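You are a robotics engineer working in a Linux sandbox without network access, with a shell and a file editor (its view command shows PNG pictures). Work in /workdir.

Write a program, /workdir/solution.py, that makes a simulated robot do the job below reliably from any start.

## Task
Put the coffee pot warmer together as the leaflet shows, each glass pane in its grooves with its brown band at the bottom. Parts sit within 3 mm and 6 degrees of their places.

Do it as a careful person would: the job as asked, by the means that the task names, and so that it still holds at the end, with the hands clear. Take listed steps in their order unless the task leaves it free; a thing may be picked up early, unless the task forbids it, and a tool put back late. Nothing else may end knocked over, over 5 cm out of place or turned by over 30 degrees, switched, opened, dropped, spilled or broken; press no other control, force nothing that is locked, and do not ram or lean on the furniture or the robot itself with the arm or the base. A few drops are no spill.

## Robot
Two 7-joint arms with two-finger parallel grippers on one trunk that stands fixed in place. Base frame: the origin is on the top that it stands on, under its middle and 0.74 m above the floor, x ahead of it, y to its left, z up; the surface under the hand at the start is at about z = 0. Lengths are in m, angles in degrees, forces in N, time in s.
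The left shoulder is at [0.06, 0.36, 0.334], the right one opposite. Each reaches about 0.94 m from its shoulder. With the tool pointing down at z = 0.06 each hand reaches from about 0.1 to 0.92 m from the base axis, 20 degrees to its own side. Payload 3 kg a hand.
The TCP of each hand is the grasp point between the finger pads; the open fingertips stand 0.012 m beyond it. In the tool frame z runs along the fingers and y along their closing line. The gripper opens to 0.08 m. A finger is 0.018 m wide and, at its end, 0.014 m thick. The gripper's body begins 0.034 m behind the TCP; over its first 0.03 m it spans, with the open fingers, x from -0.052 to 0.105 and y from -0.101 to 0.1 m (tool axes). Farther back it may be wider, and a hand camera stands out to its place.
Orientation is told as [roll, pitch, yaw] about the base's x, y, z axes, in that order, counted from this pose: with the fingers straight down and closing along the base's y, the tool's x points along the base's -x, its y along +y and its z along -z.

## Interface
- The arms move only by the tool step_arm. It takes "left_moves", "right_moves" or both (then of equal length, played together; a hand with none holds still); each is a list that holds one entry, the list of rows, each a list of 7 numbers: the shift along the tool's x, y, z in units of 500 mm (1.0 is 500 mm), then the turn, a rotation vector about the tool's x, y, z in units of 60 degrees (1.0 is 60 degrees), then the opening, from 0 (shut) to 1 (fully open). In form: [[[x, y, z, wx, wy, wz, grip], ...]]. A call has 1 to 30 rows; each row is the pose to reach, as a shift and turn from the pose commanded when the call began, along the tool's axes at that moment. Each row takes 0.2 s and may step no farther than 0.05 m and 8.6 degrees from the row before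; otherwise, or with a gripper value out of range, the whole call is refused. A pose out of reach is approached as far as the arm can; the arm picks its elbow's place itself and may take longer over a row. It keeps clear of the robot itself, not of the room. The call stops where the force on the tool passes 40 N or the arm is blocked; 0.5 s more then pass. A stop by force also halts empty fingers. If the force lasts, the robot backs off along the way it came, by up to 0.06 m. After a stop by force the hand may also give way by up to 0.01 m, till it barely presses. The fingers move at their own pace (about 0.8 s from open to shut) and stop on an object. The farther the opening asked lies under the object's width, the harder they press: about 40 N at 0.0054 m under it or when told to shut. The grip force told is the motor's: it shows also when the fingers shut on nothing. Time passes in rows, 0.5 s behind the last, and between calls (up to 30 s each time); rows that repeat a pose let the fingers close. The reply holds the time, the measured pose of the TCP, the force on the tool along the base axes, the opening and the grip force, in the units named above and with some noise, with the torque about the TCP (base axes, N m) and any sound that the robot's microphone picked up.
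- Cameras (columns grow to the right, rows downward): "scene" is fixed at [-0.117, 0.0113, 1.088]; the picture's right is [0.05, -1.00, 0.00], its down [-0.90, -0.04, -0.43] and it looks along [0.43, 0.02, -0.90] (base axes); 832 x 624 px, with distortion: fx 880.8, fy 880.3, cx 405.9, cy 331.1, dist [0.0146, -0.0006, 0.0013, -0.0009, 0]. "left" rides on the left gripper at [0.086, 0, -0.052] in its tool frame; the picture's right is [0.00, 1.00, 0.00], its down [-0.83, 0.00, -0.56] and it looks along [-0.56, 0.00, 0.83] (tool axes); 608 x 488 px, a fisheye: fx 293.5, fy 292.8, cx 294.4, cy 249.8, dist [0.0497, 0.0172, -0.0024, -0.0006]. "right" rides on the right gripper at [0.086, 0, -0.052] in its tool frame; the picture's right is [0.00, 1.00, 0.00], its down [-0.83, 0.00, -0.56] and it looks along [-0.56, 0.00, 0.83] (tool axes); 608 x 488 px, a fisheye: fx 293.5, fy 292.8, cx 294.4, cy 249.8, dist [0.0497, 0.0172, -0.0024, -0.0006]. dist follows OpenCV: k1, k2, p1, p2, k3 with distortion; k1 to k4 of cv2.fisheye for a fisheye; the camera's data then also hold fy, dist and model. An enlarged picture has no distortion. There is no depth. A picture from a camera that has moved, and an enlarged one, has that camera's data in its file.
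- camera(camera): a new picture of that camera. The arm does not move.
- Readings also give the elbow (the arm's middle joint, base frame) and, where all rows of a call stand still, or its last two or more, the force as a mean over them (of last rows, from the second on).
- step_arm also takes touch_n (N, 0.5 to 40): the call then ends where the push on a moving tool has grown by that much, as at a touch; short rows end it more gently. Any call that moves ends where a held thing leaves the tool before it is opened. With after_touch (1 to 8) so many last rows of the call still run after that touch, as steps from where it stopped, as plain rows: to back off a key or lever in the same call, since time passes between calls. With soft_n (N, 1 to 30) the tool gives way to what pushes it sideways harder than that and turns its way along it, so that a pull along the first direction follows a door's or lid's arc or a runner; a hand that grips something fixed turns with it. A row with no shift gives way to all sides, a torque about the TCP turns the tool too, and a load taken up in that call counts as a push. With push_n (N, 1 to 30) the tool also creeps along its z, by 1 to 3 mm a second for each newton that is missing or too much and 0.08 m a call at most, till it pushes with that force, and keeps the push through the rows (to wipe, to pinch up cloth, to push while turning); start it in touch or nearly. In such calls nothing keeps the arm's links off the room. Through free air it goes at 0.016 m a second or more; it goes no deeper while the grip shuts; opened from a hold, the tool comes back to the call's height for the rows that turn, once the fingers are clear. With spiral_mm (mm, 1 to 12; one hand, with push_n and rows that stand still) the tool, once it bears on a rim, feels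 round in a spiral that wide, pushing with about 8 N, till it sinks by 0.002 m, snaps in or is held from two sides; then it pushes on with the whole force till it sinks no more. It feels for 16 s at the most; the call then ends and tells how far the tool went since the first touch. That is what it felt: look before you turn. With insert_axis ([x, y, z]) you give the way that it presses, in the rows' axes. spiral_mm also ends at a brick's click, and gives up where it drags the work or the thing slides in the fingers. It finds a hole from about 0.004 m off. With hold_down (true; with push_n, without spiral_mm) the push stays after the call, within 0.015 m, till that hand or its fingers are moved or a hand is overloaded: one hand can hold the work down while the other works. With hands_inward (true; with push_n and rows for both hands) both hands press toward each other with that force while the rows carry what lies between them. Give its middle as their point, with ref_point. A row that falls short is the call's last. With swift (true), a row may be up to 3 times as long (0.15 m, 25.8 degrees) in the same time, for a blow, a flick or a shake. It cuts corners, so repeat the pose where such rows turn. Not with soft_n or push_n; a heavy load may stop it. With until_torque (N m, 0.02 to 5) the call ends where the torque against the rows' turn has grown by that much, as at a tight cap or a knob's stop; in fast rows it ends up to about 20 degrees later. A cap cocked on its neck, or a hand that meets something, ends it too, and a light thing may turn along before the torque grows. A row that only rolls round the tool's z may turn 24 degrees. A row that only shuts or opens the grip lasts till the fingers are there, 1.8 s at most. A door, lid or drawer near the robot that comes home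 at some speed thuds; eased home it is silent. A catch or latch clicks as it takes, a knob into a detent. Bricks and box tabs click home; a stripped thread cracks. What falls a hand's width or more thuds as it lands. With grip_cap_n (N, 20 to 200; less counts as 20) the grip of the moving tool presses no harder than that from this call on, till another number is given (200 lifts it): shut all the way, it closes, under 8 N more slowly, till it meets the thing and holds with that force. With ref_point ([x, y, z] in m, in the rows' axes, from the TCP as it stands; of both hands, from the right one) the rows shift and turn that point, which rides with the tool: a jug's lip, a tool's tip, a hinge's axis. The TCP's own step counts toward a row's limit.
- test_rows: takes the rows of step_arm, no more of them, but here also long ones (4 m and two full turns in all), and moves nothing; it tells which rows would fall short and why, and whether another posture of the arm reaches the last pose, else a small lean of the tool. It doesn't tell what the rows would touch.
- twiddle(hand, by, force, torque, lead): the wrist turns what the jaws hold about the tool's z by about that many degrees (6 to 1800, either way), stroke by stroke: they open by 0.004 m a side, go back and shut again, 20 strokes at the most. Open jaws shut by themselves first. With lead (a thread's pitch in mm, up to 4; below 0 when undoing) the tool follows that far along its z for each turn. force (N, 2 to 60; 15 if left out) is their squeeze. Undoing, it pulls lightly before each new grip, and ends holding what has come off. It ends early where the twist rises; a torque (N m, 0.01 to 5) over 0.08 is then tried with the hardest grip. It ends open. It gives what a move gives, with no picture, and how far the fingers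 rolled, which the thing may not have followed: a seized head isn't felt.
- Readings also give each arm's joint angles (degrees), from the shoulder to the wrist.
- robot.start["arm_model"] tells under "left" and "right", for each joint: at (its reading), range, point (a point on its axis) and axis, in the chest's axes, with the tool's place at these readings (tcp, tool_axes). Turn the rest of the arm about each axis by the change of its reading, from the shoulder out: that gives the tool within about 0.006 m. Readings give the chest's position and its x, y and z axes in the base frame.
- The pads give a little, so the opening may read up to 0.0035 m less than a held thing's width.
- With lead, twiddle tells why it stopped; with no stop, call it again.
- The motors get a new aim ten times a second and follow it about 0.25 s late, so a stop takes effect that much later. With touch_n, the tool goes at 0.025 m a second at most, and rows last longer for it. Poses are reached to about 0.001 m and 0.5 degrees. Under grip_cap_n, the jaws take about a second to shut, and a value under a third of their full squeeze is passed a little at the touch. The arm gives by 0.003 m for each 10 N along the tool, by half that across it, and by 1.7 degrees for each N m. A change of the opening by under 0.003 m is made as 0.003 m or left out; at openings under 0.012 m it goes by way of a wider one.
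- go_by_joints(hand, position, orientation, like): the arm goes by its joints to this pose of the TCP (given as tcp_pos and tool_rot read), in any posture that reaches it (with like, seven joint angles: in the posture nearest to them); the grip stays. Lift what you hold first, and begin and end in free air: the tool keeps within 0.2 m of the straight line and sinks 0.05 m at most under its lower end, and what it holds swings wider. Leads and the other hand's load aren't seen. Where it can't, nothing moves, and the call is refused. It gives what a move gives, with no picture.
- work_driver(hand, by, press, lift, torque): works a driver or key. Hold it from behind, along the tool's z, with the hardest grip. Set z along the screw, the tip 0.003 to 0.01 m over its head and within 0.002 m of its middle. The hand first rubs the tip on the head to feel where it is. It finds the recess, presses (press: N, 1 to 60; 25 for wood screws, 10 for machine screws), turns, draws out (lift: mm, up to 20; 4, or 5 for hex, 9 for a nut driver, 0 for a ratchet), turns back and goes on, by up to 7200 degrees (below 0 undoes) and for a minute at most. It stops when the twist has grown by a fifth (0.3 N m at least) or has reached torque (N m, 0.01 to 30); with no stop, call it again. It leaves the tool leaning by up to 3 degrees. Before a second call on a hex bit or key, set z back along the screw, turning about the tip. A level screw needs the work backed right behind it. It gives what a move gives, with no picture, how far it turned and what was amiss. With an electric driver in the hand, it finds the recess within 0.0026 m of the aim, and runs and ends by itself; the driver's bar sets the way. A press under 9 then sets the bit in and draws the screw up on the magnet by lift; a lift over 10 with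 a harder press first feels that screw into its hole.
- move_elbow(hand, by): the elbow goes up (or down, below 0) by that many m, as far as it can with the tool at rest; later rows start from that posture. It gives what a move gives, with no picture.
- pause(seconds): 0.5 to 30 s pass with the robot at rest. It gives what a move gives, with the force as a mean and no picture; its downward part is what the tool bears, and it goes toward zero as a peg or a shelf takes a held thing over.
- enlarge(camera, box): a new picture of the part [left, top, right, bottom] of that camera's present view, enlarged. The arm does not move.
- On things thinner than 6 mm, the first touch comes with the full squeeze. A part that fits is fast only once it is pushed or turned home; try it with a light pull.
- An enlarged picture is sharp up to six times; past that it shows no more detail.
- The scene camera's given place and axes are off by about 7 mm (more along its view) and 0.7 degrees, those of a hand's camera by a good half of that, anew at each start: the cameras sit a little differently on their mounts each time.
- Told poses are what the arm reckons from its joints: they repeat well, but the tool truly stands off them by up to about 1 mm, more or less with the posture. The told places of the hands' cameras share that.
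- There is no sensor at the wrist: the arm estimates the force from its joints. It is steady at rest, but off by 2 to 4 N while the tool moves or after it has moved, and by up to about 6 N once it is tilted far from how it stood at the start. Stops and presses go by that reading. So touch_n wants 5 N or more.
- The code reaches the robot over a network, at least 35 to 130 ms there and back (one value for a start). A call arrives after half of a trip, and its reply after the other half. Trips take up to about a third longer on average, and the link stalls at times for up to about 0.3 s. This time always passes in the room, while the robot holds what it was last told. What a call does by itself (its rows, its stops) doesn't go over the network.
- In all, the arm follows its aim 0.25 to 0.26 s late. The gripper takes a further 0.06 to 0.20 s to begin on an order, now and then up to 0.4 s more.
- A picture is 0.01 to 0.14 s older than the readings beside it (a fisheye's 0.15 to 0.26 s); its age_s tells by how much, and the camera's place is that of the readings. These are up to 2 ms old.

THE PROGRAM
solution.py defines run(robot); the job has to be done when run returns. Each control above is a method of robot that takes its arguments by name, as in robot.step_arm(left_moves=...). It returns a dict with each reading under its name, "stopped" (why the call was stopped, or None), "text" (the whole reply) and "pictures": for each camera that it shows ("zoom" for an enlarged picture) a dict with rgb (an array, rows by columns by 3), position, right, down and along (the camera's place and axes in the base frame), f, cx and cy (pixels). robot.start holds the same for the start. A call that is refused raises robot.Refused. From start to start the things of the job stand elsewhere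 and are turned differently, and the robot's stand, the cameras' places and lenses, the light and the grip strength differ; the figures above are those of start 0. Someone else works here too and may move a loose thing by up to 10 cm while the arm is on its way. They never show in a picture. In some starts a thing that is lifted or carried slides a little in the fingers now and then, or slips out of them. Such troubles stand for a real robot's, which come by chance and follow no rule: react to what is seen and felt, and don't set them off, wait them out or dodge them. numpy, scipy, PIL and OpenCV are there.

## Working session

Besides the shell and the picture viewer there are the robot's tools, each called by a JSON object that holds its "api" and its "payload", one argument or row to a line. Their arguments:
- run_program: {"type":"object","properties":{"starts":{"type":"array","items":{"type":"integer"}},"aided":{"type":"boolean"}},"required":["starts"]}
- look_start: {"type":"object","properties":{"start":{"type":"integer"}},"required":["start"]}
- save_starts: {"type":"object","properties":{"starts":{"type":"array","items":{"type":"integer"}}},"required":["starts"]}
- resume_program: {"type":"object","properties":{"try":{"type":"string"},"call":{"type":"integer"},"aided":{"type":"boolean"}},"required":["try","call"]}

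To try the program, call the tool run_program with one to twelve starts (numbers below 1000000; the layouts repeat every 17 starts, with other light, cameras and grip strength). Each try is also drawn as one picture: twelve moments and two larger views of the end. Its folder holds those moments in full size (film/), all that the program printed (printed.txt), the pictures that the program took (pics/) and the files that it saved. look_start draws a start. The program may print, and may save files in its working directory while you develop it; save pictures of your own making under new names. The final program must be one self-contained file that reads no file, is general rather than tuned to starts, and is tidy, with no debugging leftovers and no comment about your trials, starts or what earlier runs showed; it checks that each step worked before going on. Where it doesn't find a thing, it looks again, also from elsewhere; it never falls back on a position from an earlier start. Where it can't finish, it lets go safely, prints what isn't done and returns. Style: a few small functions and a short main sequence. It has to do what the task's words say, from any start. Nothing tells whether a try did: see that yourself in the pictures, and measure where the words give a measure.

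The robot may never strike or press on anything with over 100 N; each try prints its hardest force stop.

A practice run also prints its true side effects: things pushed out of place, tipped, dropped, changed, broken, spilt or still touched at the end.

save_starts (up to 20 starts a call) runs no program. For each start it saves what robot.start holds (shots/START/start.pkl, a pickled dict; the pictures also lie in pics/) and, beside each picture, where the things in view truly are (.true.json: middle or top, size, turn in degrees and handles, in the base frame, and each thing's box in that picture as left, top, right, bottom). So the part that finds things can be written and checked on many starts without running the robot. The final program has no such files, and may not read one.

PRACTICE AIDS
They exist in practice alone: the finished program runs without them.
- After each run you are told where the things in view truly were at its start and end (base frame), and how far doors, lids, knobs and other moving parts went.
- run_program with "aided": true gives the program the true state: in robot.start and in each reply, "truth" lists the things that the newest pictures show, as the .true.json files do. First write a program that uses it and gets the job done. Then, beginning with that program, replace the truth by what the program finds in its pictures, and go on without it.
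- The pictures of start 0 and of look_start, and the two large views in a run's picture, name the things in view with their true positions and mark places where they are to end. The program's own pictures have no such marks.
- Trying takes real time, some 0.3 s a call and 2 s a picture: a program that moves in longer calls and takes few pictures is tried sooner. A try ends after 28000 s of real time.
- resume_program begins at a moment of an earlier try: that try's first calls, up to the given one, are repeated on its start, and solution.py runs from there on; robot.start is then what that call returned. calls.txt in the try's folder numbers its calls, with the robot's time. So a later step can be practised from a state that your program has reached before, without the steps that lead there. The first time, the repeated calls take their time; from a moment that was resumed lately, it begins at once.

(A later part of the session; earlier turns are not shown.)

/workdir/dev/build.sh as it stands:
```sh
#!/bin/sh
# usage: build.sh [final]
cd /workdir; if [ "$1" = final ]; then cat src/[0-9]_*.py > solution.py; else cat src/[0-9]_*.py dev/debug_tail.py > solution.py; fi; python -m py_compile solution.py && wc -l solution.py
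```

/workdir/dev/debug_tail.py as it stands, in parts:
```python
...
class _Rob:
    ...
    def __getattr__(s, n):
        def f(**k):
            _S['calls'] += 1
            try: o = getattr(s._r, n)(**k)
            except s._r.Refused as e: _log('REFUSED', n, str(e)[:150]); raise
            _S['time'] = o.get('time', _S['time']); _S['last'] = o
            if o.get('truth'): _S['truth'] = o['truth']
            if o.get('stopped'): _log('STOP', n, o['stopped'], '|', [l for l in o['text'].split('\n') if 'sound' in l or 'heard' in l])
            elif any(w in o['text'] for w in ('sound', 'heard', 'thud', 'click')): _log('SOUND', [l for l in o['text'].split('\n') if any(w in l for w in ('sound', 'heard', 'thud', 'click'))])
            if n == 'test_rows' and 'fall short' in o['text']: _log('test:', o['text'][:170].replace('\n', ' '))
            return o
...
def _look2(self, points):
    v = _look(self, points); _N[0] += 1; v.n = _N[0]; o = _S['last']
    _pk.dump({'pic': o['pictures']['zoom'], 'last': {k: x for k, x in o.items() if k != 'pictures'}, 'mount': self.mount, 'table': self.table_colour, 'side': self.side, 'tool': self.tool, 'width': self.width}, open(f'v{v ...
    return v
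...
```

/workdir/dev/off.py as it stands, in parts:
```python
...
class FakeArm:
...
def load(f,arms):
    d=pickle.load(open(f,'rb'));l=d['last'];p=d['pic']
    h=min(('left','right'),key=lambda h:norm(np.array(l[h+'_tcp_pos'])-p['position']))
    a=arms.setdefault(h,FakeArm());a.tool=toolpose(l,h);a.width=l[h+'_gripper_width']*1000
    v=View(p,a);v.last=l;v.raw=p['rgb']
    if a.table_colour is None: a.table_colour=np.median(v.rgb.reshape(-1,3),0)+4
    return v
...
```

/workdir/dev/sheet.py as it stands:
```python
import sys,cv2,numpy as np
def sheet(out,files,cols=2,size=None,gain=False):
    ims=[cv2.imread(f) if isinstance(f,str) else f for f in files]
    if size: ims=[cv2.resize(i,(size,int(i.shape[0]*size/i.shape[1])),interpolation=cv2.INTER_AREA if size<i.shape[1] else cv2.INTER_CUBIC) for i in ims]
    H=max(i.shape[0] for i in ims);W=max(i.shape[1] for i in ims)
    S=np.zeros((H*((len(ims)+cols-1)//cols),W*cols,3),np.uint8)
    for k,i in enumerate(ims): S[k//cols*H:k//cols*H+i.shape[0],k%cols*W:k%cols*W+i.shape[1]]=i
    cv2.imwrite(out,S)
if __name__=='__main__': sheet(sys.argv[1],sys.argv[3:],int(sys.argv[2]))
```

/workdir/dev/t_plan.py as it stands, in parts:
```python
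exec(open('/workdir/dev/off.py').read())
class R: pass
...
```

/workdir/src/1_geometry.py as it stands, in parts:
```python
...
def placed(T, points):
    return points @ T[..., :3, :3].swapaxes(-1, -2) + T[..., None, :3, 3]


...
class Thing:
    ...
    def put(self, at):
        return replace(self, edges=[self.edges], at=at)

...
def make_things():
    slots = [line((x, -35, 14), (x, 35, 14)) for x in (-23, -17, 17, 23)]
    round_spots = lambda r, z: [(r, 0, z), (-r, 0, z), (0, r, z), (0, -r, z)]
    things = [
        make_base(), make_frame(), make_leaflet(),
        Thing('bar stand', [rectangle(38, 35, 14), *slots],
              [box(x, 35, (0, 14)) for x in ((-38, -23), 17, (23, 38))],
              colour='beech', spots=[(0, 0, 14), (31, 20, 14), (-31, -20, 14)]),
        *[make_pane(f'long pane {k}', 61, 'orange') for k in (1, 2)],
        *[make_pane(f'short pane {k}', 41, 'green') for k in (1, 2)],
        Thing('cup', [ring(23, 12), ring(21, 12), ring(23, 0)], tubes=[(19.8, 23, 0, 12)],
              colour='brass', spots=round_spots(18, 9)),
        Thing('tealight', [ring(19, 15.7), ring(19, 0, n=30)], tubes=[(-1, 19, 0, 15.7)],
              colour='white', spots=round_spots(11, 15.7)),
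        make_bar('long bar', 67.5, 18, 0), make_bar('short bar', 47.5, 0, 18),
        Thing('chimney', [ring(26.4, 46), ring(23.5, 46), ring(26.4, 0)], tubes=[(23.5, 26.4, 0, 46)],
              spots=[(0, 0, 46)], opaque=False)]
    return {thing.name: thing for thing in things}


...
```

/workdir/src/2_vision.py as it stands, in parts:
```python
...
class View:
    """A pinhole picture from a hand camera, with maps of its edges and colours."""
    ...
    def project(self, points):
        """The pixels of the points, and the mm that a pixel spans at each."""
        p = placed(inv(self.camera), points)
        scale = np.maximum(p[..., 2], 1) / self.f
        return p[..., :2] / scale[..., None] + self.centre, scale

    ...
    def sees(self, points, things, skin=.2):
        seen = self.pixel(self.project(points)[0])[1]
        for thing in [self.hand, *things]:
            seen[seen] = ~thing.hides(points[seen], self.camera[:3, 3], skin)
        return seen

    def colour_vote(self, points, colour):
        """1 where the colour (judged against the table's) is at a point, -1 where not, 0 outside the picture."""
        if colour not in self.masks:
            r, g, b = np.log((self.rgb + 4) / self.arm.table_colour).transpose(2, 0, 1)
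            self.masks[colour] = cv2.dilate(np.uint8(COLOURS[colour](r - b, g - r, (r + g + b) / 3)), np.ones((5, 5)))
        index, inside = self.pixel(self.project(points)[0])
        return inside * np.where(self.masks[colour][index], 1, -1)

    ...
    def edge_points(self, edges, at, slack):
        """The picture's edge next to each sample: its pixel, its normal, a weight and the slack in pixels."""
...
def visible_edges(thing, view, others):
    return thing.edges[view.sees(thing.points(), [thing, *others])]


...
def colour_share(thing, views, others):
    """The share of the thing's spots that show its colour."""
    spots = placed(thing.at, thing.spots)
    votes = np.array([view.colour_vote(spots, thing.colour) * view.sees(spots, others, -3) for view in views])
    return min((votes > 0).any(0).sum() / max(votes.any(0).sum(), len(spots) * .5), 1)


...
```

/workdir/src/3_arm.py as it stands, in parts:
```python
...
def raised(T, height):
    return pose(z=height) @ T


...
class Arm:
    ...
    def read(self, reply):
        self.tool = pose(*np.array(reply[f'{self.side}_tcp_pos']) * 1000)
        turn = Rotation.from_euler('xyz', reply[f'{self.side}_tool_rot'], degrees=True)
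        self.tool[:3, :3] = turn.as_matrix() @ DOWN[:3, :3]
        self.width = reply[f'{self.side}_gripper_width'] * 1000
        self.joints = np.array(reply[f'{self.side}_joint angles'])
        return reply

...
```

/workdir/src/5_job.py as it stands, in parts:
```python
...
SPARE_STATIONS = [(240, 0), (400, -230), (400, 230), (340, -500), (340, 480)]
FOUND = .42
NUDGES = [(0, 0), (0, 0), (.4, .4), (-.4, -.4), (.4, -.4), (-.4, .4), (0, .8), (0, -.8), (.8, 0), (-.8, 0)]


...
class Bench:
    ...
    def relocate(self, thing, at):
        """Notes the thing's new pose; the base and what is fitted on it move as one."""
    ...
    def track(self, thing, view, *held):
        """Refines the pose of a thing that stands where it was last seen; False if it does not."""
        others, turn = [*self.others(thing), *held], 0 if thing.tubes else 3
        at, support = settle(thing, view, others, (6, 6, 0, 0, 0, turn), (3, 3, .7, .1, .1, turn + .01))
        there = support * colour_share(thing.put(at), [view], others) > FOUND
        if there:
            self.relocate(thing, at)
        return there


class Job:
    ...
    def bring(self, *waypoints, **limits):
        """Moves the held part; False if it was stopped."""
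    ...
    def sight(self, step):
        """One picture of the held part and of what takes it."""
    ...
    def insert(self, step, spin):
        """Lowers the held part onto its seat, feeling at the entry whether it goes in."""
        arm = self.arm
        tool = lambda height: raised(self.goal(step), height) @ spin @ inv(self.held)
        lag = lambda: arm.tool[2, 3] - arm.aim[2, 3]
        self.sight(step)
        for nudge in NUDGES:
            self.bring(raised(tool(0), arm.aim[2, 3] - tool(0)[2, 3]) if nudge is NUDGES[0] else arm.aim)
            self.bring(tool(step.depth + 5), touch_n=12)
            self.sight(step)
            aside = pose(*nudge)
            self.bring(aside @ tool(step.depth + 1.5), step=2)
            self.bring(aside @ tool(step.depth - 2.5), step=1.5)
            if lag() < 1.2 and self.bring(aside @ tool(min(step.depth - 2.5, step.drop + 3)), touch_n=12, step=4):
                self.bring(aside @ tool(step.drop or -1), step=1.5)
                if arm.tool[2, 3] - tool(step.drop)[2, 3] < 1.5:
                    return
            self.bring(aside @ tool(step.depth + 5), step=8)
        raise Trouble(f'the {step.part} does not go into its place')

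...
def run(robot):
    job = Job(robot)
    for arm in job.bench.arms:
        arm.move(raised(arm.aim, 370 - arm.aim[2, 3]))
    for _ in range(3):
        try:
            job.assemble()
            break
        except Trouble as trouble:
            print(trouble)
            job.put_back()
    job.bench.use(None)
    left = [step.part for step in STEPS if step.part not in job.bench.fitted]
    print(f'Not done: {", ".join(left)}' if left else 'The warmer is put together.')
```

{"api": "run_program", "payload": {
  "starts": [0],
  "aided": true
}}

```text
start 0: the program crashed; ended at 9 s after 7 calls; force stops 0; side effects: none; picture: runs/009_start0/film.png
truly, at the start (base frame, m): brass candle cup middle [0.158, 0.165, 0.006], turned -113.0 degrees; white tealight middle [0.169, -0.002, 0.008], turned 174.0 degrees; short glass chimney middle [0.263, 0.312, 0.023], turned -156.0 degrees; short green glass pane middle [0.28, 0.124, 0.04], turned -83.0 degrees; short green glass pane middle [0.319, 0.129, 0.04], turned -83.0 degrees; long orange glass pane middle [0.359, 0.133, 0.04], turned -83.0 degrees; long orange glass pane middle [0.399, 0.138, 0.04], turned -83.0 degrees; bronze crown frame middle [0.422, -0.301, 0.008], turned -48.0 degrees; long brass grate bar middle [0.238, -0.292, 0.009], turned -35.0 degrees; short brass grate bar middle [0.132, -0.056, 0.009], turned -174.0 degrees; leaflet middle [0.64, -0.076, 0.133], turned -90.0 degrees; bronze warmer base middle [0.315, -0.03, 0.047], turned -90.0 degrees; beech pane stand middle [0.339, 0.131, 0.01], turned -83.0 degrees; beech bar stand middle [0.275, -0.22, 0.007], turned -90.0 degrees
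truly, at the end (base frame, m): brass candle cup middle [0.158, 0.165, 0.006], turned -113.0 degrees; white tealight middle [0.169, -0.002, 0.008], turned 174.0 degrees; short glass chimney middle [0.263, 0.312, 0.023], turned -156.0 degrees; short green glass pane middle [0.28, 0.124, 0.04], turned -83.0 degrees; short green glass pane middle [0.319, 0.129, 0.04], turned -83.0 degrees; long orange glass pane middle [0.359, 0.133, 0.04], turned -83.0 degrees; long orange glass pane middle [0.399, 0.138, 0.04], turned -83.0 degrees; bronze crown frame middle [0.422, -0.301, 0.008], turned -48.0 degrees; long brass grate bar middle [0.238, -0.292, 0.009], turned -35.0 degrees; short brass grate bar middle [0.132, -0.056, 0.009], turned -174.0 degrees; beech pane stand middle [0.339, 0.131, 0.01], turned -83.0 degrees
Traceback (most recent call last):
  File "solution.py", line 1040, in run
    try: _run(_Rob(robot))
         ~~~~^^^^^^^^^^^^^
  File "solution.py", line 966, in run
    job.assemble()
    ~~~~~~~~~~~~^^
  File "solution.py", line 947, in assemble
    missing = bench.survey()
  File "solution.py", line 704, in survey
    views = [self.overlook(*spot) for spot in STATIONS]
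             ~~~~~~~~~~~~~^^^^^^^
  File "solution.py", line 699, in overlook
    return arm.look(grid((x - 270, x + 270), (y - 270, y + 270), (0,)))
           ~~~~~~~~^^^^^^^^^^^^^^^^^^^^^^^^^^^^^^^^^^^^^^^^^^^^^^^^^^^^
  File "solution.py", line 997, in _look2
    v = _look(self, points); _N[0] += 1; v.n = _N[0]; o = _S['last']
  File "solution.py", line 573, in look
    view = View(self.read(self.robot.enlarge(camera=self.side, box=frame))['pictures']['zoom'], self)
                ~~~~~~~~~^^^^^^^^^^^^^^^^^^^^^^^^^^^^^^^^^^^^^^^^^^^^^^^^^
  File "solution.py", line 466, in read
    self.tool = pose(*np.array(reply[f'{self.side}_tcp_pos']) * 1000)
                               ~~~~~^^^^^^^^^^^^^^^^^^^^^^^^
KeyError: 'left_tcp_pos'
```

```bash
cd /workdir && python - <<'E'
import re
p='src/3_arm.py'; s=open(p).read()
s=s.replace("View(self.read(self.robot.enlarge(camera=self.side, box=frame))['pictures']['zoom'], self)","View(self.robot.enlarge(camera=self.side, box=frame)['pictures']['zoom'], self)")
open(p,'w').write(s)
p='dev/debug_tail.py'; s=open(p).read()
s=s.replace("_S['last'] = o\n","_S['pic'] = o.get('pictures'); _S['last'] = o if 'left_tcp_pos' in o else _S.get('last')\n")
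s=s.replace("o['pictures']['zoom'], 'last'","_S['pic']['zoom'], 'truth': _S['truth'], 'last'")
open(p,'w').write(s)
E
dev/build.sh; cat dev/off.py
```

```text
1042 solution.py
"""offline helpers: load src modules + saved pictures"""
import pickle,glob,sys,time,os
sys.path.insert(0,'/workdir/dev')
for f in sorted(glob.glob('/workdir/src/[0-9]_*.py')): exec(compile(open(f).read(),f,'exec'))
from sheet import sheet
np.set_printoptions(suppress=True,linewidth=200,precision=2)
class FakeArm:
    def __init__(s): s.mount=pose();s.table_colour=None
def toolpose(l,h):
    T=pose(*np.array(l[h+'_tcp_pos'])*1000);T[:3,:3]=Rotation.from_euler('xyz',l[h+'_tool_rot'],degrees=True).as_matrix()@np.diag([-1.,1,-1]);return T
def load(f,arms):
    d=pickle.load(open(f,'rb'));l=d['last'];p=d['pic']
    h=min(('left','right'),key=lambda h:norm(np.array(l[h+'_tcp_pos'])-p['position']))
    a=arms.setdefault(h,FakeArm());a.tool=toolpose(l,h);a.width=l[h+'_gripper_width']*1000
    v=View(p,a);v.last=l;v.raw=p['rgb']
    if a.table_colour is None: a.table_colour=np.median(v.rgb.reshape(-1,3),0)+4
    return v
def overlay(v,things,others=None,z=2,raw=None):
    im=cv2.resize((v.raw if raw is None else raw)[...,::-1],None,fx=z,fy=z,interpolation=cv2.INTER_CUBIC)
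    for t in things:
        e=visible_edges(t,v,[o for o in (things if others is None else others) if o is not t])
        if len(e):
            uv=v.project(placed(t.at,e[:,:3]))[0];w=v.edge_points(e,t.at,.15)[2]
            for p,ww in zip(uv,w): cv2.circle(im,tuple(((p+.5)*z*16-8).astype(int)),10*z,(0,255,0) if ww>.4 else (0,0,255),-1,cv2.LINE_AA,4)
    return im
KEY={'base':'warmer base','frame':'crown','leaflet':'leaflet','bar stand':'bar stand','long pane':'orange','short pane':'green','cup':'candle cup','tealight':'tealight','long bar':'long brass','short bar':'short brass','chimney':'chimney'}
def truth_err(t,truth):
    key=KEY[t.name.rstrip(' 12')];c=[o for o in truth if key in o['name']]
    if not c: return None
    o=min(c,key=lambda o:norm(np.array(o['centre'][:2])*1000-t.at[:2,3]))
    yaw=np.degrees(np.arctan2(t.at[1,0],t.at[0,0]))
    return np.r_[t.at[:2,3]-np.array(o['centre'][:2])*1000,t.at[2,3]-o['foot_top_z'][0]*1000,0 if t.tubes else (yaw-o['yaw']+45)%90-45]
def sdir(s): return f'/workdir/runs/00{4 if s<9 else 5}_start{17+s}'
def all_truth(s):
    out={}
    for f in glob.glob(sdir(s)+'/survey*.pkl'):
        for o in pickle.load(open(f,'rb'))['last']['truth']: out[o['name'],tuple(o['centre'])]=o
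    for o in pickle.load(open(sdir(s)+'/truth0.pkl','rb')): out[o['name'],tuple(o['centre'])]=o
    return list(out.values())
```

{"api": "run_program", "payload": {
  "starts": [0],
  "aided": true
}}

```text
start 0: the program ran to its end; ended at 365 s after 156 calls; force stops 0; side effects: none; picture: runs/010_start0/film.png
truly, at the start (base frame, m): brass candle cup middle [0.158, 0.165, 0.006], turned -113.0 degrees; white tealight middle [0.169, -0.002, 0.008], turned 174.0 degrees; short glass chimney middle [0.263, 0.312, 0.023], turned -156.0 degrees; short green glass pane middle [0.28, 0.124, 0.04], turned -83.0 degrees; short green glass pane middle [0.319, 0.129, 0.04], turned -83.0 degrees; long orange glass pane middle [0.359, 0.133, 0.04], turned -83.0 degrees; long orange glass pane middle [0.399, 0.138, 0.04], turned -83.0 degrees; bronze crown frame middle [0.422, -0.301, 0.008], turned -48.0 degrees; long brass grate bar middle [0.238, -0.292, 0.009], turned -35.0 degrees; short brass grate bar middle [0.132, -0.056, 0.009], turned -174.0 degrees; leaflet middle [0.64, -0.076, 0.133], turned -90.0 degrees; bronze warmer base middle [0.315, -0.03, 0.047], turned -90.0 degrees; beech pane stand middle [0.339, 0.131, 0.01], turned -83.0 degrees; beech bar stand middle [0.275, -0.22, 0.007], turned -90.0 degrees
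truly, at the end (base frame, m): brass candle cup middle [0.158, 0.164, 0.006], turned -113.0 degrees; white tealight middle [0.169, -0.002, 0.008], turned 174.0 degrees; short glass chimney middle [0.263, 0.312, 0.023], turned -156.0 degrees; short green glass pane middle [0.28, 0.124, 0.04], turned -83.0 degrees; short green glass pane middle [0.319, 0.129, 0.04], turned -83.0 degrees; long orange glass pane middle [0.359, 0.133, 0.04], turned -83.0 degrees; long orange glass pane middle [0.399, 0.138, 0.04], turned -83.0 degrees; bronze crown frame middle [0.422, -0.301, 0.008], turned -48.0 degrees; long brass grate bar middle [0.238, -0.292, 0.009], turned -35.0 degrees; short brass grate bar middle [0.132, -0.056, 0.009], turned -174.0 degrees
the base is no longer where it was
the base is no longer where it was
the base is no longer where it was
Not done: cup, tealight, chimney, long pane 1, long pane 2, short pane 1, short pane 2, frame, long bar, short bar
```

```bash
cd /workdir && cat runs/010_start0/log.txt | cut -c1-200 | head -70; tail -1 runs/010_start0/log.txt; ls runs/010_start0
```

```text
[26s c20]   search base 0.70 at[316.24 -29.28  -1.55 -90.22] 
[47s c32]   v5 settle base 0.79 d[-0.39  2.02 -1.15  0.03 -0.06 -0.17] err[ 3.2  1.2 -7.7] tilt0
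[47s c32]   v6 settle base 0.78 d[-2.15 -2.64 -1.36  0.09  0.03 -0.17] err[-1.5  3.  -7.9] tilt0
[47s c32]   v7 settle base 0.77 d[ 1.46 -5.18 -1.25  0.06  0.06 -0.13] err[-4.  -0.7 -7.8] tilt0
[47s c32]   v8 settle base 0.76 d[ 5.21 -2.6  -1.22  0.01  0.15 -0.12] err[-1.4 -4.5 -7.8] tilt0
[47s c32]   v5 settle base 0.79 d[ 0.09  0.03  0.1   0.11 -0.13 -0.03] err[-0.2 -0.7 -4.9] tilt0
[47s c32]   v6 settle base 0.78 d[ 0.03  0.04 -0.12  0.06 -0.04 -0.02] err[-0.1 -0.7 -5.1] tilt0
[47s c32]   v7 settle base 0.77 d[ 0.    0.03  0.03 -0.   -0.08  0.02] err[-0.1 -0.7 -5. ] tilt0
[47s c32]   v8 settle base 0.76 d[ 0.12  0.05  0.04  0.03 -0.06  0.03] err[-0.1 -0.8 -5. ] tilt0
[47s c32] mount right [-2.74 -1.16 -4.08 -0.04  0.05  0.06]
[70s c45]   v9 settle base 0.75 d[ 0.04 -0.19 -1.82  0.34 -0.14  0.6 ] err[-0.6 -0.7 -6.8] tilt0
[70s c45]   v10 settle base 0.75 d[-1.53 -0.09 -1.66 -0.01 -0.42  0.56] err[-0.2  1.1 -6.7] tilt0
[70s c45]   v11 settle base 0.75 d[-1.79  1.69 -1.9  -0.22 -0.12  0.58] err[ 1.8  1.1 -6.9] tilt0
[70s c45]   v12 settle base 0.75 d[-0.42  2.24 -1.81 -0.15  0.02  0.63] err[ 2.2 -0.3 -6.8] tilt0
[70s c45]   v9 settle base 0.75 d[ 0.04  0.04 -0.01  0.06 -0.11  0.01] err[ 0.8 -0.  -5. ] tilt0
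[70s c45]   v10 settle base 0.75 d[ 0.15 -0.12  0.15 -0.03 -0.13 -0.03] err[ 0.7 -0.1 -4.9] tilt0
[70s c45]   v11 settle base 0.75 d[ 0.07  0.14 -0.1   0.03 -0.02 -0.01] err[ 0.9 -0.1 -5.1] tilt0
[70s c45]   v12 settle base 0.74 d[ 0.05  0.02 -0.02  0.04 -0.18  0.04] err[ 0.8  0.  -5. ] tilt0
[70s c45] mount left [ 0.44  3.44 -0.36  0.29  0.01  0.09]
[70s c45]   search frame 0.83 at[ 422.69 -303.55   -0.13  -48.29] err[ 0.7 -2.5 -0.1] tilt0
[70s c45]   search leaflet 0.78 at[643.51 -82.69   0.   -90.31] err[  3.5  -6.7 -67.6] tilt0
[70s c45]   search bar stand 0.74 at[ 276.69 -222.47    0.01  179.66] err[ 1.7 -2.5  0. ] tilt0
[70s c45]   search long pane 1 0.73 at[360.76 131.06   5.79  96.47] err[ 1.6 -2.  -0.2] tilt0
[70s c45]   search long pane 2 0.69 at[400.07 135.5    5.78 -83.51] err[ 1.  -2.5 -0.2] tilt0
[70s c45]   search short pane 1 0.80 at[320.83 126.81   5.98 -83.58] err[ 1.7 -2.2 -0. ] tilt0
[70s c45]   search short pane 2 0.73 at[280.13 122.12   5.87  96.35] err[ 0.3 -1.9 -0.1] tilt0
[70s c45]   search cup 0.65 at[159.35 163.87  -0.04   0.  ] err[ 1.3 -1.1 -0. ] tilt0
[70s c45]   search tealight 0.77 at[168.92  -3.7    0.06  -0.  ] err[-0.1 -1.7 -0.1] tilt0
[70s c45]   search long bar 0.78 at[ 237.77 -294.09   -0.09  -35.09] err[-0.2 -2.1 -0.1] tilt0
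[70s c45]   search short bar 0.80 at[ 131.91  -57.68   -0.12 -174.36] err[-0.1 -1.7 -0.1] tilt0
[70s c45]   search chimney 0.73 at[264.9  308.99   0.01   0.  ] err[ 1.9 -3.   0. ] tilt0
[115s c51]   v13 settle cup 0.80 d[-0.98  1.35  0.23 -0.01 -0.07 -0.  ] err[0.4 0.2 0.2] tilt0
[120s c54]   v14 settle cup 0.84 d[-0.65 -0.37  0.47 -0.04 -0.03 -0.  ] err[-0.3 -0.1  0.7] tilt0
[124s c56] grip right 0 -> 45.1 F40.4 at[157.6 165.2  17.9]
[124s c57] TOOK cup ('right', np.float64(7.1), 0, array([ 0. ,  0. , 17.3,  0. , -0. ,  0. ]))
[131s c60]   v15 settle cup 0.74 d[ 0.6   0.75 -0.05 -0.01 -0.17 -0.  ] err[ 0.  -0.6 -0. ] tilt0
[131s c60]   v15 settle base 0.76 d[ 0.74 -0.94  0.22  0.04  0.06 -0.52] err[-0.2 -0.8 -4.8] tilt0
[138s c64]   v16 settle cup 0.74 d[ 0.03 -0.15 -0.02 -0.01 -0.04 -0.  ] err[-0.1 -0.5 -0.1] tilt0
[138s c64]   v16 settle base 0.67 d[ 0.14 -0.1  -0.16 -0.01  0.06 -0.02] err[-0.3 -1.  -4.9] tilt0
[138s c64] TROUBLE the base is no longer where it was
[151s c67]     move True z18.0 off[ 0.22 -0.07  0.14] goal F[-0.4, 0.3, 0.6] w45.1
[153s c68] grip right 59 -> 59.1 F0.1 at[157.9 164.8  18.1]
[156s c71]     move False z187.6 off[0. 0. 0.] goal[ -0.08   0.03 -12.4 ] F[-1.4, -1.1, -0.1] w59.1 q[ 30.   14.7  49.7 129.4 -16.6  42.3  91.4]
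[181s c89]   search base 0.74 at[315.44 -32.61   0.21  89.72] 
[181s c89]   search frame 0.83 at[ 422.93 -303.96   -0.03  -48.33] err[ 0.9 -3.  -0. ] tilt0
[181s c89]   search leaflet 0.78 at[643.23 -82.75  -0.   -90.33] 
[181s c89]   search bar stand 0.71 at[ 276.95 -222.75    0.06   -0.54] err[ 1.9 -2.7  0.1] tilt0
[181s c89]   search long pane 1 0.71 at[360.85 130.84   5.76 -83.52] err[ 1.7 -2.2 -0.2] tilt0
[181s c89]   search long pane 2 0.67 at[400.33 135.28   5.79 -83.51] err[ 1.2 -2.7 -0.2] tilt0
[181s c89]   search short pane 1 0.79 at[321.13 126.74   5.97  96.36] err[ 2.  -2.3 -0. ] tilt0
[181s c89]   search short pane 2 0.74 at[280.4  122.04   5.91  96.33] err[ 0.5 -1.9 -0.1] tilt0
[181s c89]   search cup 0.66 at[159.86 163.25  -0.03   0.  ] err[ 1.9 -1.7 -0. ] tilt0
[181s c89]   search tealight 0.78 at[170.3   -3.89   0.    -0.  ] err[ 1.3 -1.9 -0.1] tilt0
[181s c89]   search long bar 0.77 at[ 237.47 -294.03   -0.12  144.9 ] err[-0.5 -2.  -0.1] tilt0
[181s c89]   search short bar 0.80 at[ 132.07  -57.84   -0.13 -174.33] err[ 0.1 -1.8 -0.1] tilt0
[181s c89]   search chimney 0.73 at[265.19 308.76  -0.01   0.  ] err[ 2.2 -3.2 -0. ] tilt0
[217s c93]   v21 settle cup 0.80 d[-1.64  1.47  0.47 -0.01 -0.07 -0.  ] err[ 0.2 -0.3  0.4] tilt0
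[223s c96]   v22 settle cup 0.83 d[-0.15 -0.03  0.25 -0.04 -0.06 -0.  ] err[ 0.1 -0.3  0.7] tilt0
[226s c98] grip right 0 -> 44.9 F40.2 at[158.3 164.6  18.3]
[227s c99] TOOK cup ('right', np.float64(7.1), 0, array([ 0. ,  0. , 17.3,  0. , -0. ,  0. ]))
[233s c102]   v23 settle cup 0.75 d[ 0.4   0.85 -0.96 -0.06 -0.25 -0.  ] err[-0.3  0.2 -0.5] tilt0
[233s c102]   v23 settle base 0.73 d[ 2.01  0.62 -0.35  0.02 -0.21 -0.13] err[-0.2 -0.6 -5.1] tilt0
[240s c106]   v24 settle cup 0.77 d[-0.07 -0.07 -0.03  0.03 -0.08 -0.  ] err[-0.8  0.1  0.3] tilt0
[240s c106]   v24 settle base 0.70 d[-0.31  0.31 -0.04 -0.01 -0.11  0.04] err[-0.5 -1.  -5.2] tilt0
[240s c106] TROUBLE the base is no longer where it was
[253s c109]     move True z18.0 off[-0.03  0.3   0.32] goal F[-1.0, 0.3, 1.7] w44.9
[255s c110] grip right 59 -> 58.8 F0.1 at[158.1 164.8  17.8]
[258s c113]     move False z188.0 off[0. 0. 0.] goal[  0.07  -0.2  -12.  ] F[0.3, 0.0, -1.8] w58.8 q[ 39.1  12.3  40.4 129.8 -12.4  41.3  88.1]
[283s c131]   search base 0.73 at[315.28 -32.38   0.32 -90.29] 
[283s c131]   search frame 0.83 at[ 422.8  -303.69   -0.07  -48.29] err[ 0.8 -2.7 -0.1] tilt0
[365s c156] real 494s cpu 129s
calls.txt
film
film.png
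fits.pkl
log.txt
pics
printed.txt
solution.py
v001.pkl
v002.pkl
v003.pkl
v004.pkl
v005.pkl
v006.pkl
v007.pkl
v008.pkl
v009.pkl
v010.pkl
v011.pkl
v012.pkl
v013.pkl
v014.pkl
v015.pkl
v016.pkl
v017.pkl
v018.pkl
v019.pkl
v020.pkl
v021.pkl
v022.pkl
v023.pkl
v024.pkl
v025.pkl
v026.pkl
v027.pkl
v028.pkl
v029.pkl
v030.pkl
v031.pkl
v032.pkl
```

```bash
cd /workdir && cat > dev/show.py <<'E'
"""show.py run vN [vN..] : overlays of the logged fits"""
import sys; sys.path.insert(0,'/workdir/dev')
exec(open('/workdir/dev/off.py').read())
def vload(run,n):
    d=pickle.load(open(f'{run}/v{n:03d}.pkl','rb'))
    a=FakeArm();a.tool,a.width,a.mount,a.table_colour=d['tool'],d['width'],d['mount'],d['table']
    v=View(d['pic'],a);v.raw=d['pic']['rgb'];v.d=d
    return v
def rdir(r): return glob.glob(f'/workdir/runs/{int(r):03d}_*')[0] if str(r).isdigit() else glob.glob(f'/workdir/runs/{int(r.split(":")[0]):03d}_start{r.split(":")[1]}')[0]
SH=make_things()
if __name__=='__main__':
    run=rdir(sys.argv[1]);F=pickle.load(open(run+'/fits.pkl','rb'));files=[]
    for a in sys.argv[2:]:
        raw=a.endswith('r');n=int(a.rstrip('r'));v=vload(run,n);fs={f[1]:f for f in F if f[0]==n and f[1] in SH}
        im=cv2.resize(v.raw[...,::-1],None,fx=2,fy=2,interpolation=cv2.INTER_CUBIC)
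        if not raw:
          for f in fs.values():
            v.arm.mount=f[6];t=SH[f[1]].put(f[3]);others=[SH[k].put(at) for k,at in f[5] if k in SH]
            e=visible_edges(t,v,others)
            if len(e):
                uv=v.project(placed(t.at,e[:,:3]))[0];w=v.edge_points(e,t.at,.15)[2]
                for p,ww in zip(uv,w): cv2.circle(im,tuple(((p+.5)*2*16-8).astype(int)),24,(0,255,0) if ww>.4 else (0,0,255),-1,cv2.LINE_AA,4)
            sp=placed(t.at,t.spots)
            for p,c,s in zip(v.project(sp)[0],v.colour_vote(sp,t.colour),v.sees(sp,others,-3)): cv2.circle(im,tuple((p*2).astype(int)),9,(255,255,0) if c>0 else (255,0,255),2 if s else 1)
        cv2.putText(im,f'v{n}',(10,40),0,1.3,(0,255,255),2)
        files.append(f'/workdir/tmp/s{len(files)}.png');cv2.imwrite(files[-1],im)
    k=len(files);sheet('/workdir/tmp/show.png',files,1 if k==1 else 2 if k<=4 else 3,1200 if k==1 else 800 if k<=4 else 600)
E
cat dev/sheet.py; export OMP_NUM_THREADS=1; python dev/show.py 10 13 14 15 16
```

```text
import sys,cv2,numpy as np
def sheet(out,files,cols=2,size=None,gain=False):
    ims=[cv2.imread(f) if isinstance(f,str) else f for f in files]
    if size: ims=[cv2.resize(i,(size,int(i.shape[0]*size/i.shape[1])),interpolation=cv2.INTER_AREA if size<i.shape[1] else cv2.INTER_CUBIC) for i in ims]
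    H=max(i.shape[0] for i in ims);W=max(i.shape[1] for i in ims)
    S=np.zeros((H*((len(ims)+cols-1)//cols),W*cols,3),np.uint8)
    for k,i in enumerate(ims): S[k//cols*H:k//cols*H+i.shape[0],k%cols*W:k%cols*W+i.shape[1]]=i
    cv2.imwrite(out,S)
if __name__=='__main__': sheet(sys.argv[1],sys.argv[3:],int(sys.argv[2]))
```

View /workdir/tmp/show.png

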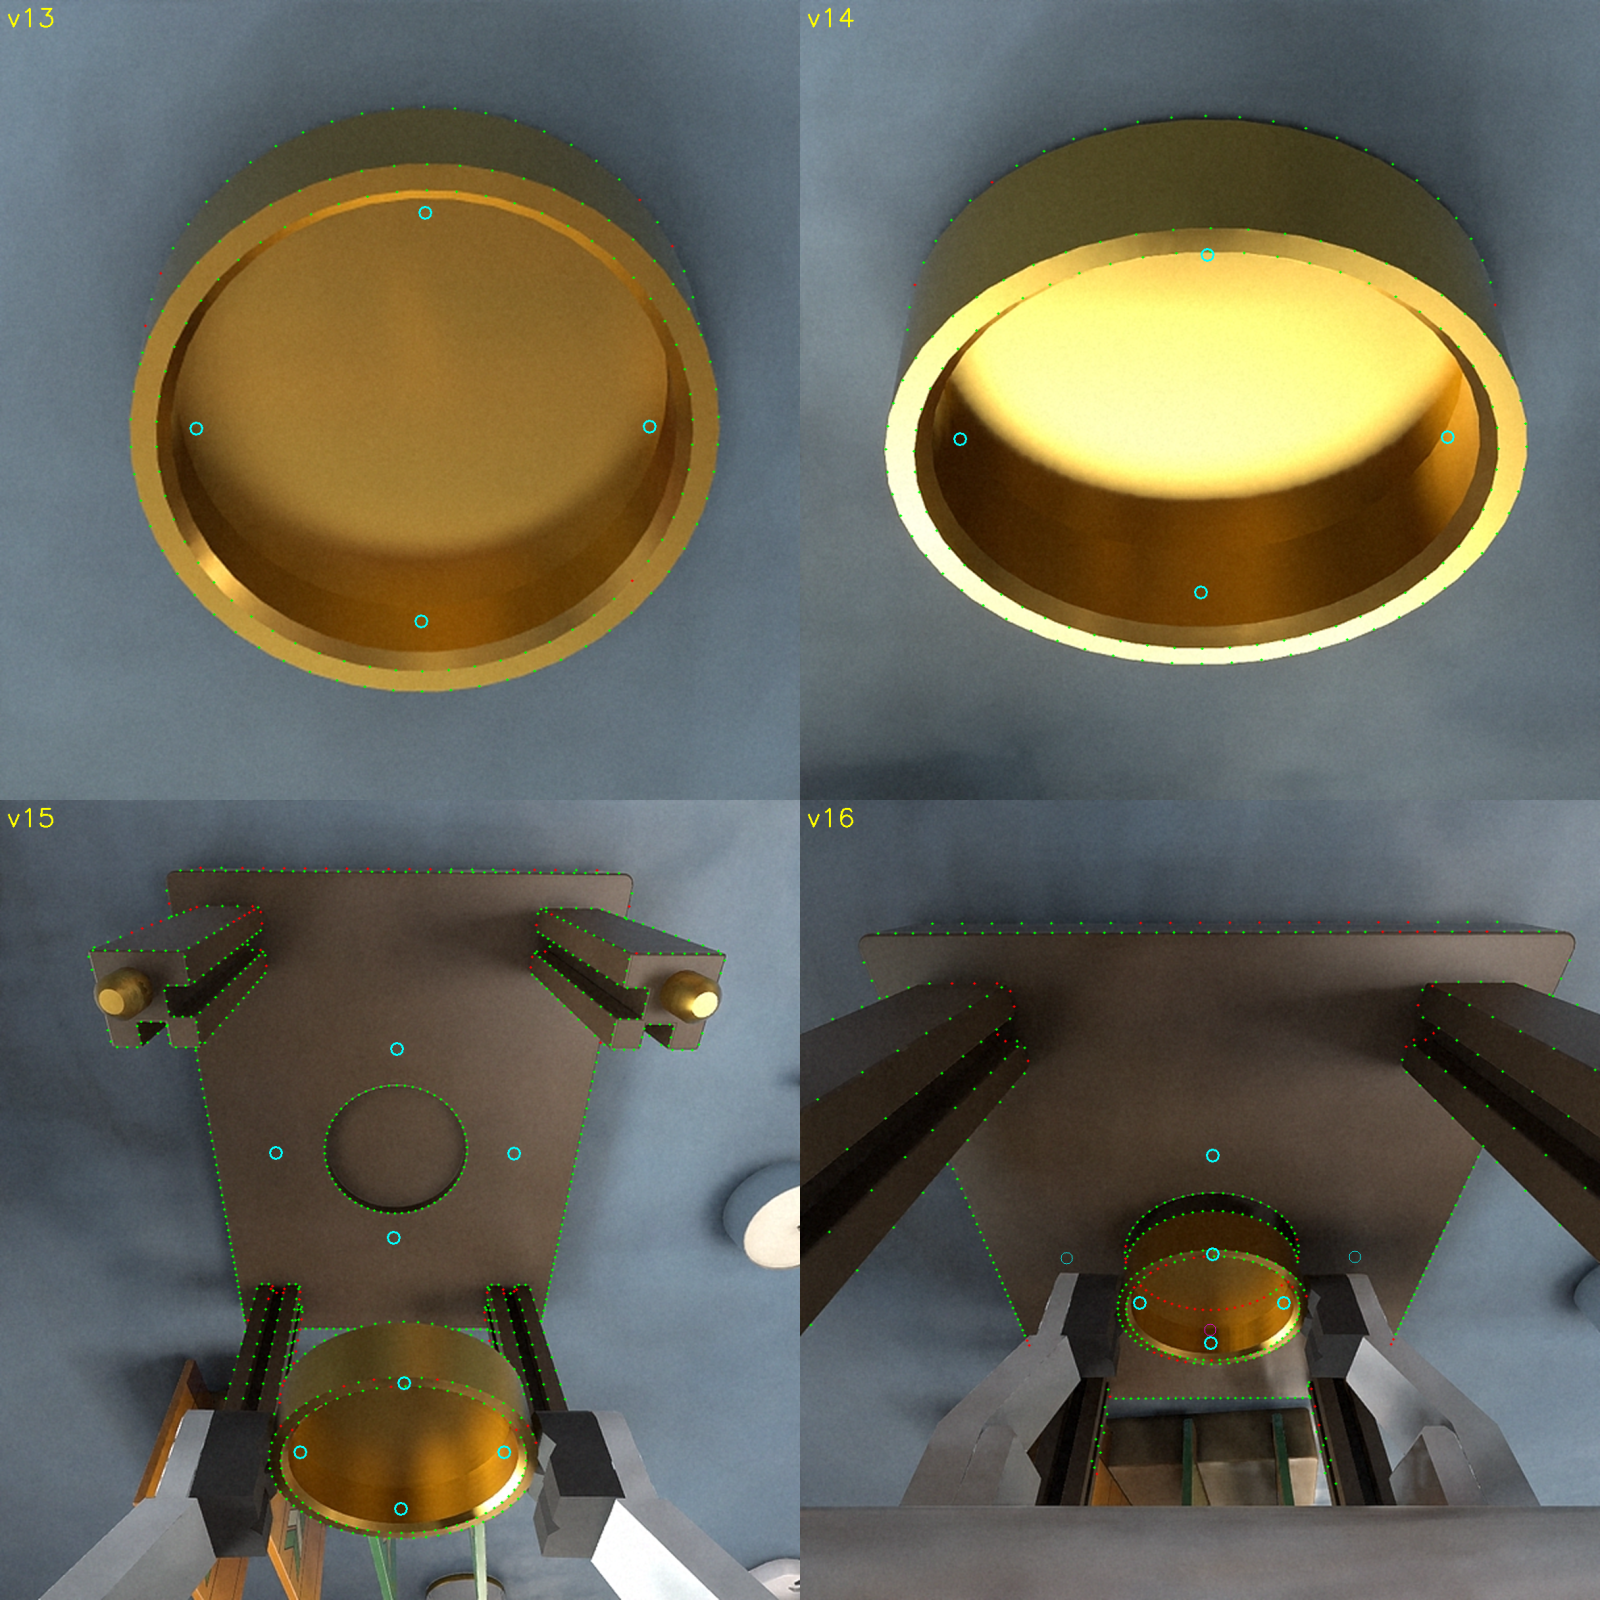

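```bash
cd /workdir && python - <<'E'
p='src/5_job.py'; s=open(p).read()
s=s.replace("""        there = support * colour_share(thing.put(at), [view], others) > FOUND
        if there:
            self.relocate(thing, at)
        return there
""","""        if support > FOUND:
            self.relocate(thing, at)
        return support > FOUND
""")
s=s.replace("""            self.bring(raised(tool(0), arm.aim[2, 3] - tool(0)[2, 3]) if nudge is NUDGES[0] else arm.aim)
""","")
s=s.replace("""        self.sight(step)
        for nudge in NUDGES:
""","""        self.sight(step)
        self.bring(tool(arm.aim[2, 3] - tool(0)[2, 3]))
        for nudge in NUDGES:
""")
s=s.replace("for _ in range(3):\n        try:","for _ in range(ATTEMPTS):\n        try:").replace("FOUND = .42\n","FOUND = .42\nATTEMPTS = 2\n")
open(p,'w').write(s)
p='src/1_geometry.py'; s=open(p).read()
s=s.replace("tubes=[(19.8, 23, 0, 12)]","tubes=[(19.8, 23, 0, 12), (-1, 23, 0, 2)]")
open(p,'w').write(s)
E
dev/build.sh
```

```text
1042 solution.py
```

{"api": "run_program", "payload": {
  "starts": [0,6],
  "aided": true
}}

```text
start 0: the program crashed; ended at 492 s after 311 calls; force stops 0; side effects: warm bar long is still touched; picture: runs/011_start0/film.png
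truly, at the start (base frame, m): brass candle cup middle [0.158, 0.165, 0.006], turned -113.0 degrees; white tealight middle [0.169, -0.002, 0.008], turned 174.0 degrees; short glass chimney middle [0.263, 0.312, 0.023], turned -156.0 degrees; short green glass pane middle [0.28, 0.124, 0.04], turned -83.0 degrees; short green glass pane middle [0.319, 0.129, 0.04], turned -83.0 degrees; long orange glass pane middle [0.359, 0.133, 0.04], turned -83.0 degrees; long orange glass pane middle [0.399, 0.138, 0.04], turned -83.0 degrees; bronze crown frame middle [0.422, -0.301, 0.008], turned -48.0 degrees; long brass grate bar middle [0.238, -0.292, 0.009], turned -35.0 degrees; short brass grate bar middle [0.132, -0.056, 0.009], turned -174.0 degrees; leaflet middle [0.64, -0.076, 0.133], turned -90.0 degrees; bronze warmer base middle [0.315, -0.03, 0.047], turned -90.0 degrees; beech pane stand middle [0.339, 0.131, 0.01], turned -83.0 degrees; beech bar stand middle [0.275, -0.22, 0.007], turned -90.0 degrees
truly, at the end (base frame, m): brass candle cup middle [0.315, -0.031, 0.016], turned -24.0 degrees; white tealight middle [0.315, -0.031, 0.022], turned -66.0 degrees; short glass chimney middle [0.315, -0.03, 0.037], turned 24.0 degrees; short green glass pane middle [0.315, 0.035, 0.048], turned 180.0 degrees; short green glass pane middle [0.315, -0.095, 0.048], turned -180.0 degrees; long orange glass pane middle [0.36, -0.03, 0.048], turned -90.0 degrees; long orange glass pane middle [0.27, -0.03, 0.048], turned -90.0 degrees; bronze crown frame middle [0.315, -0.03, 0.092], turned -90.0 degrees; long brass grate bar middle [0.239, -0.291, 0.183], turned -35.0 degrees; short brass grate bar middle [0.132, -0.056, 0.009], turned -174.0 degrees; beech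 bar stand middle [0.275, -0.22, 0.007], turned -90.0 degrees; bronze warmer base middle [0.315, -0.03, 0.047], turned -90.0 degrees
the hand was stopped while it carried the long bar
Traceback (most recent call last):
  File "solution.py", line 966, in run
    job.assemble()
    ~~~~~~~~~~~~^^
  File "solution.py", line 957, in assemble
    self.fit_part(step)
    ~~~~~~~~~~~~~^^^^^^
  File "solution.py", line 1025, in g
    r = f(self, *a, **k); m = show(self, r, *a, **k)
  File "solution.py", line 890, in fit_part
    self.carry(self.goal(step) @ spin)
    ~~~~~~~~~~^^^^^^^^^^^^^^^^^^^^^^^^
  File "solution.py", line 832, in carry
    raise Trouble(f'the hand was stopped while it carried the {self.part.name}')
<run_path>.Trouble: the hand was stopped while it carried the long bar

During handling of the above exception, another exception occurred:

Traceback (most recent call last):
  File "solution.py", line 1040, in run
    try: _run(_Rob(robot))
         ~~~~^^^^^^^^^^^^^
  File "solution.py", line 970, in run
    job.put_back()
    ~~~~~~~~~~~~^^
  File "solution.py", line 941, in put_back
    self.carry(self.taken_at @ self.held)
    ~~~~~~~~~~^^^^^^^^^^^^^^^^^^^^^^^^^^^
  File "solution.py", line 832, in carry
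    raise Trouble(f'the hand was stopped while it carried the {self.part.name}')
<run_path>.Trouble: the hand was stopped while it carried the long bar

start 6: the program crashed; ended at 400 s after 233 calls; force stops 0; side effects: warm short2 is still touched; picture: runs/011_start6/film.png
truly, at the start (base frame, m): brass candle cup middle [0.292, 0.417, 0.006], turned -54.0 degrees; white tealight middle [0.451, -0.039, 0.008], turned -156.0 degrees; short glass chimney middle [0.478, 0.323, 0.023], turned 179.0 degrees; short green glass pane middle [0.23, 0.28, 0.04], turned -108.0 degrees; short green glass pane middle [0.268, 0.268, 0.04], turned -108.0 degrees; long orange glass pane middle [0.306, 0.256, 0.04], turned -108.0 degrees; long orange glass pane middle [0.344, 0.244, 0.04], turned -108.0 degrees; bronze crown frame middle [0.441, -0.209, 0.008], turned -6.0 degrees; long brass grate bar middle [0.136, 0.16, 0.009], turned 71.0 degrees; short brass grate bar middle [0.453, 0.047, 0.009], turned -49.0 degrees; leaflet middle [0.644, 0.034, 0.133], turned -90.0 degrees; beech pane stand middle [0.287, 0.262, 0.01], turned -108.0 degrees; bronze warmer base middle [0.315, 0.07, 0.047], turned -90.0 degrees
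truly, at the end (base frame, m): brass candle cup middle [0.315, 0.069, 0.016], turned -155.0 degrees; white tealight middle [0.316, 0.069, 0.022], turned -66.0 degrees; short glass chimney middle [0.315, 0.069, 0.037], turned 104.0 degrees; short green glass pane middle [0.23, 0.28, 0.04], turned -108.0 degrees; short green glass pane middle [0.268, 0.269, 0.148], turned -108.0 degrees; long orange glass pane middle [0.36, 0.069, 0.048], turned -90.0 degrees; long orange glass pane middle [0.27, 0.07, 0.048], turned -90.0 degrees; bronze crown frame middle [0.441, -0.209, 0.008], turned -6.0 degrees; long brass grate bar middle [0.136, 0.16, 0.009], turned 71.0 degrees; short brass grate bar middle [0.453, 0.047, 0.009], turned -49.0 degrees; beech pane stand middle [0.287, 0.262, 0.01], turned -108.0 degrees; bronze warmer base middle [0.315, 0.07, 0.047], turned -90.0 degrees; beech bar stand middle [0.275, -0.12, 0.007], turned -90.0 degrees; leaflet middle [0.644, 0.034, 0.133], turned -90.0 degrees
the cup is no longer where it was
the hand was stopped while it carried the short pane 1
Traceback (most recent call last):
  File "solution.py", line 966, in run
    job.assemble()
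    ~~~~~~~~~~~~^^
  File "solution.py", line 957, in assemble
    self.fit_part(step)
    ~~~~~~~~~~~~~^^^^^^
  File "solution.py", line 1025, in g
    r = f(self, *a, **k); m = show(self, r, *a, **k)
  File "solution.py", line 890, in fit_part
    self.carry(self.goal(step) @ spin)
    ~~~~~~~~~~^^^^^^^^^^^^^^^^^^^^^^^^
  File "solution.py", line 832, in carry
    raise Trouble(f'the hand was stopped while it carried the {self.part.name}')
<run_path>.Trouble: the hand was stopped while it carried the short pane 1

During handling of the above exception, another exception occurred:

Traceback (most recent call last):
  File "solution.py", line 1040, in run
    try: _run(_Rob(robot))
         ~~~~^^^^^^^^^^^^^
  File "solution.py", line 970, in run
    job.put_back()
    ~~~~~~~~~~~~^^
  File "solution.py", line 941, in put_back
    self.carry(self.taken_at @ self.held)
    ~~~~~~~~~~^^^^^^^^^^^^^^^^^^^^^^^^^^^
  File "solution.py", line 832, in carry
    raise Trouble(f'the hand was stopped while it carried the {self.part.name}')
<run_path>.Trouble: the hand was stopped while it carried the short pane 1
```

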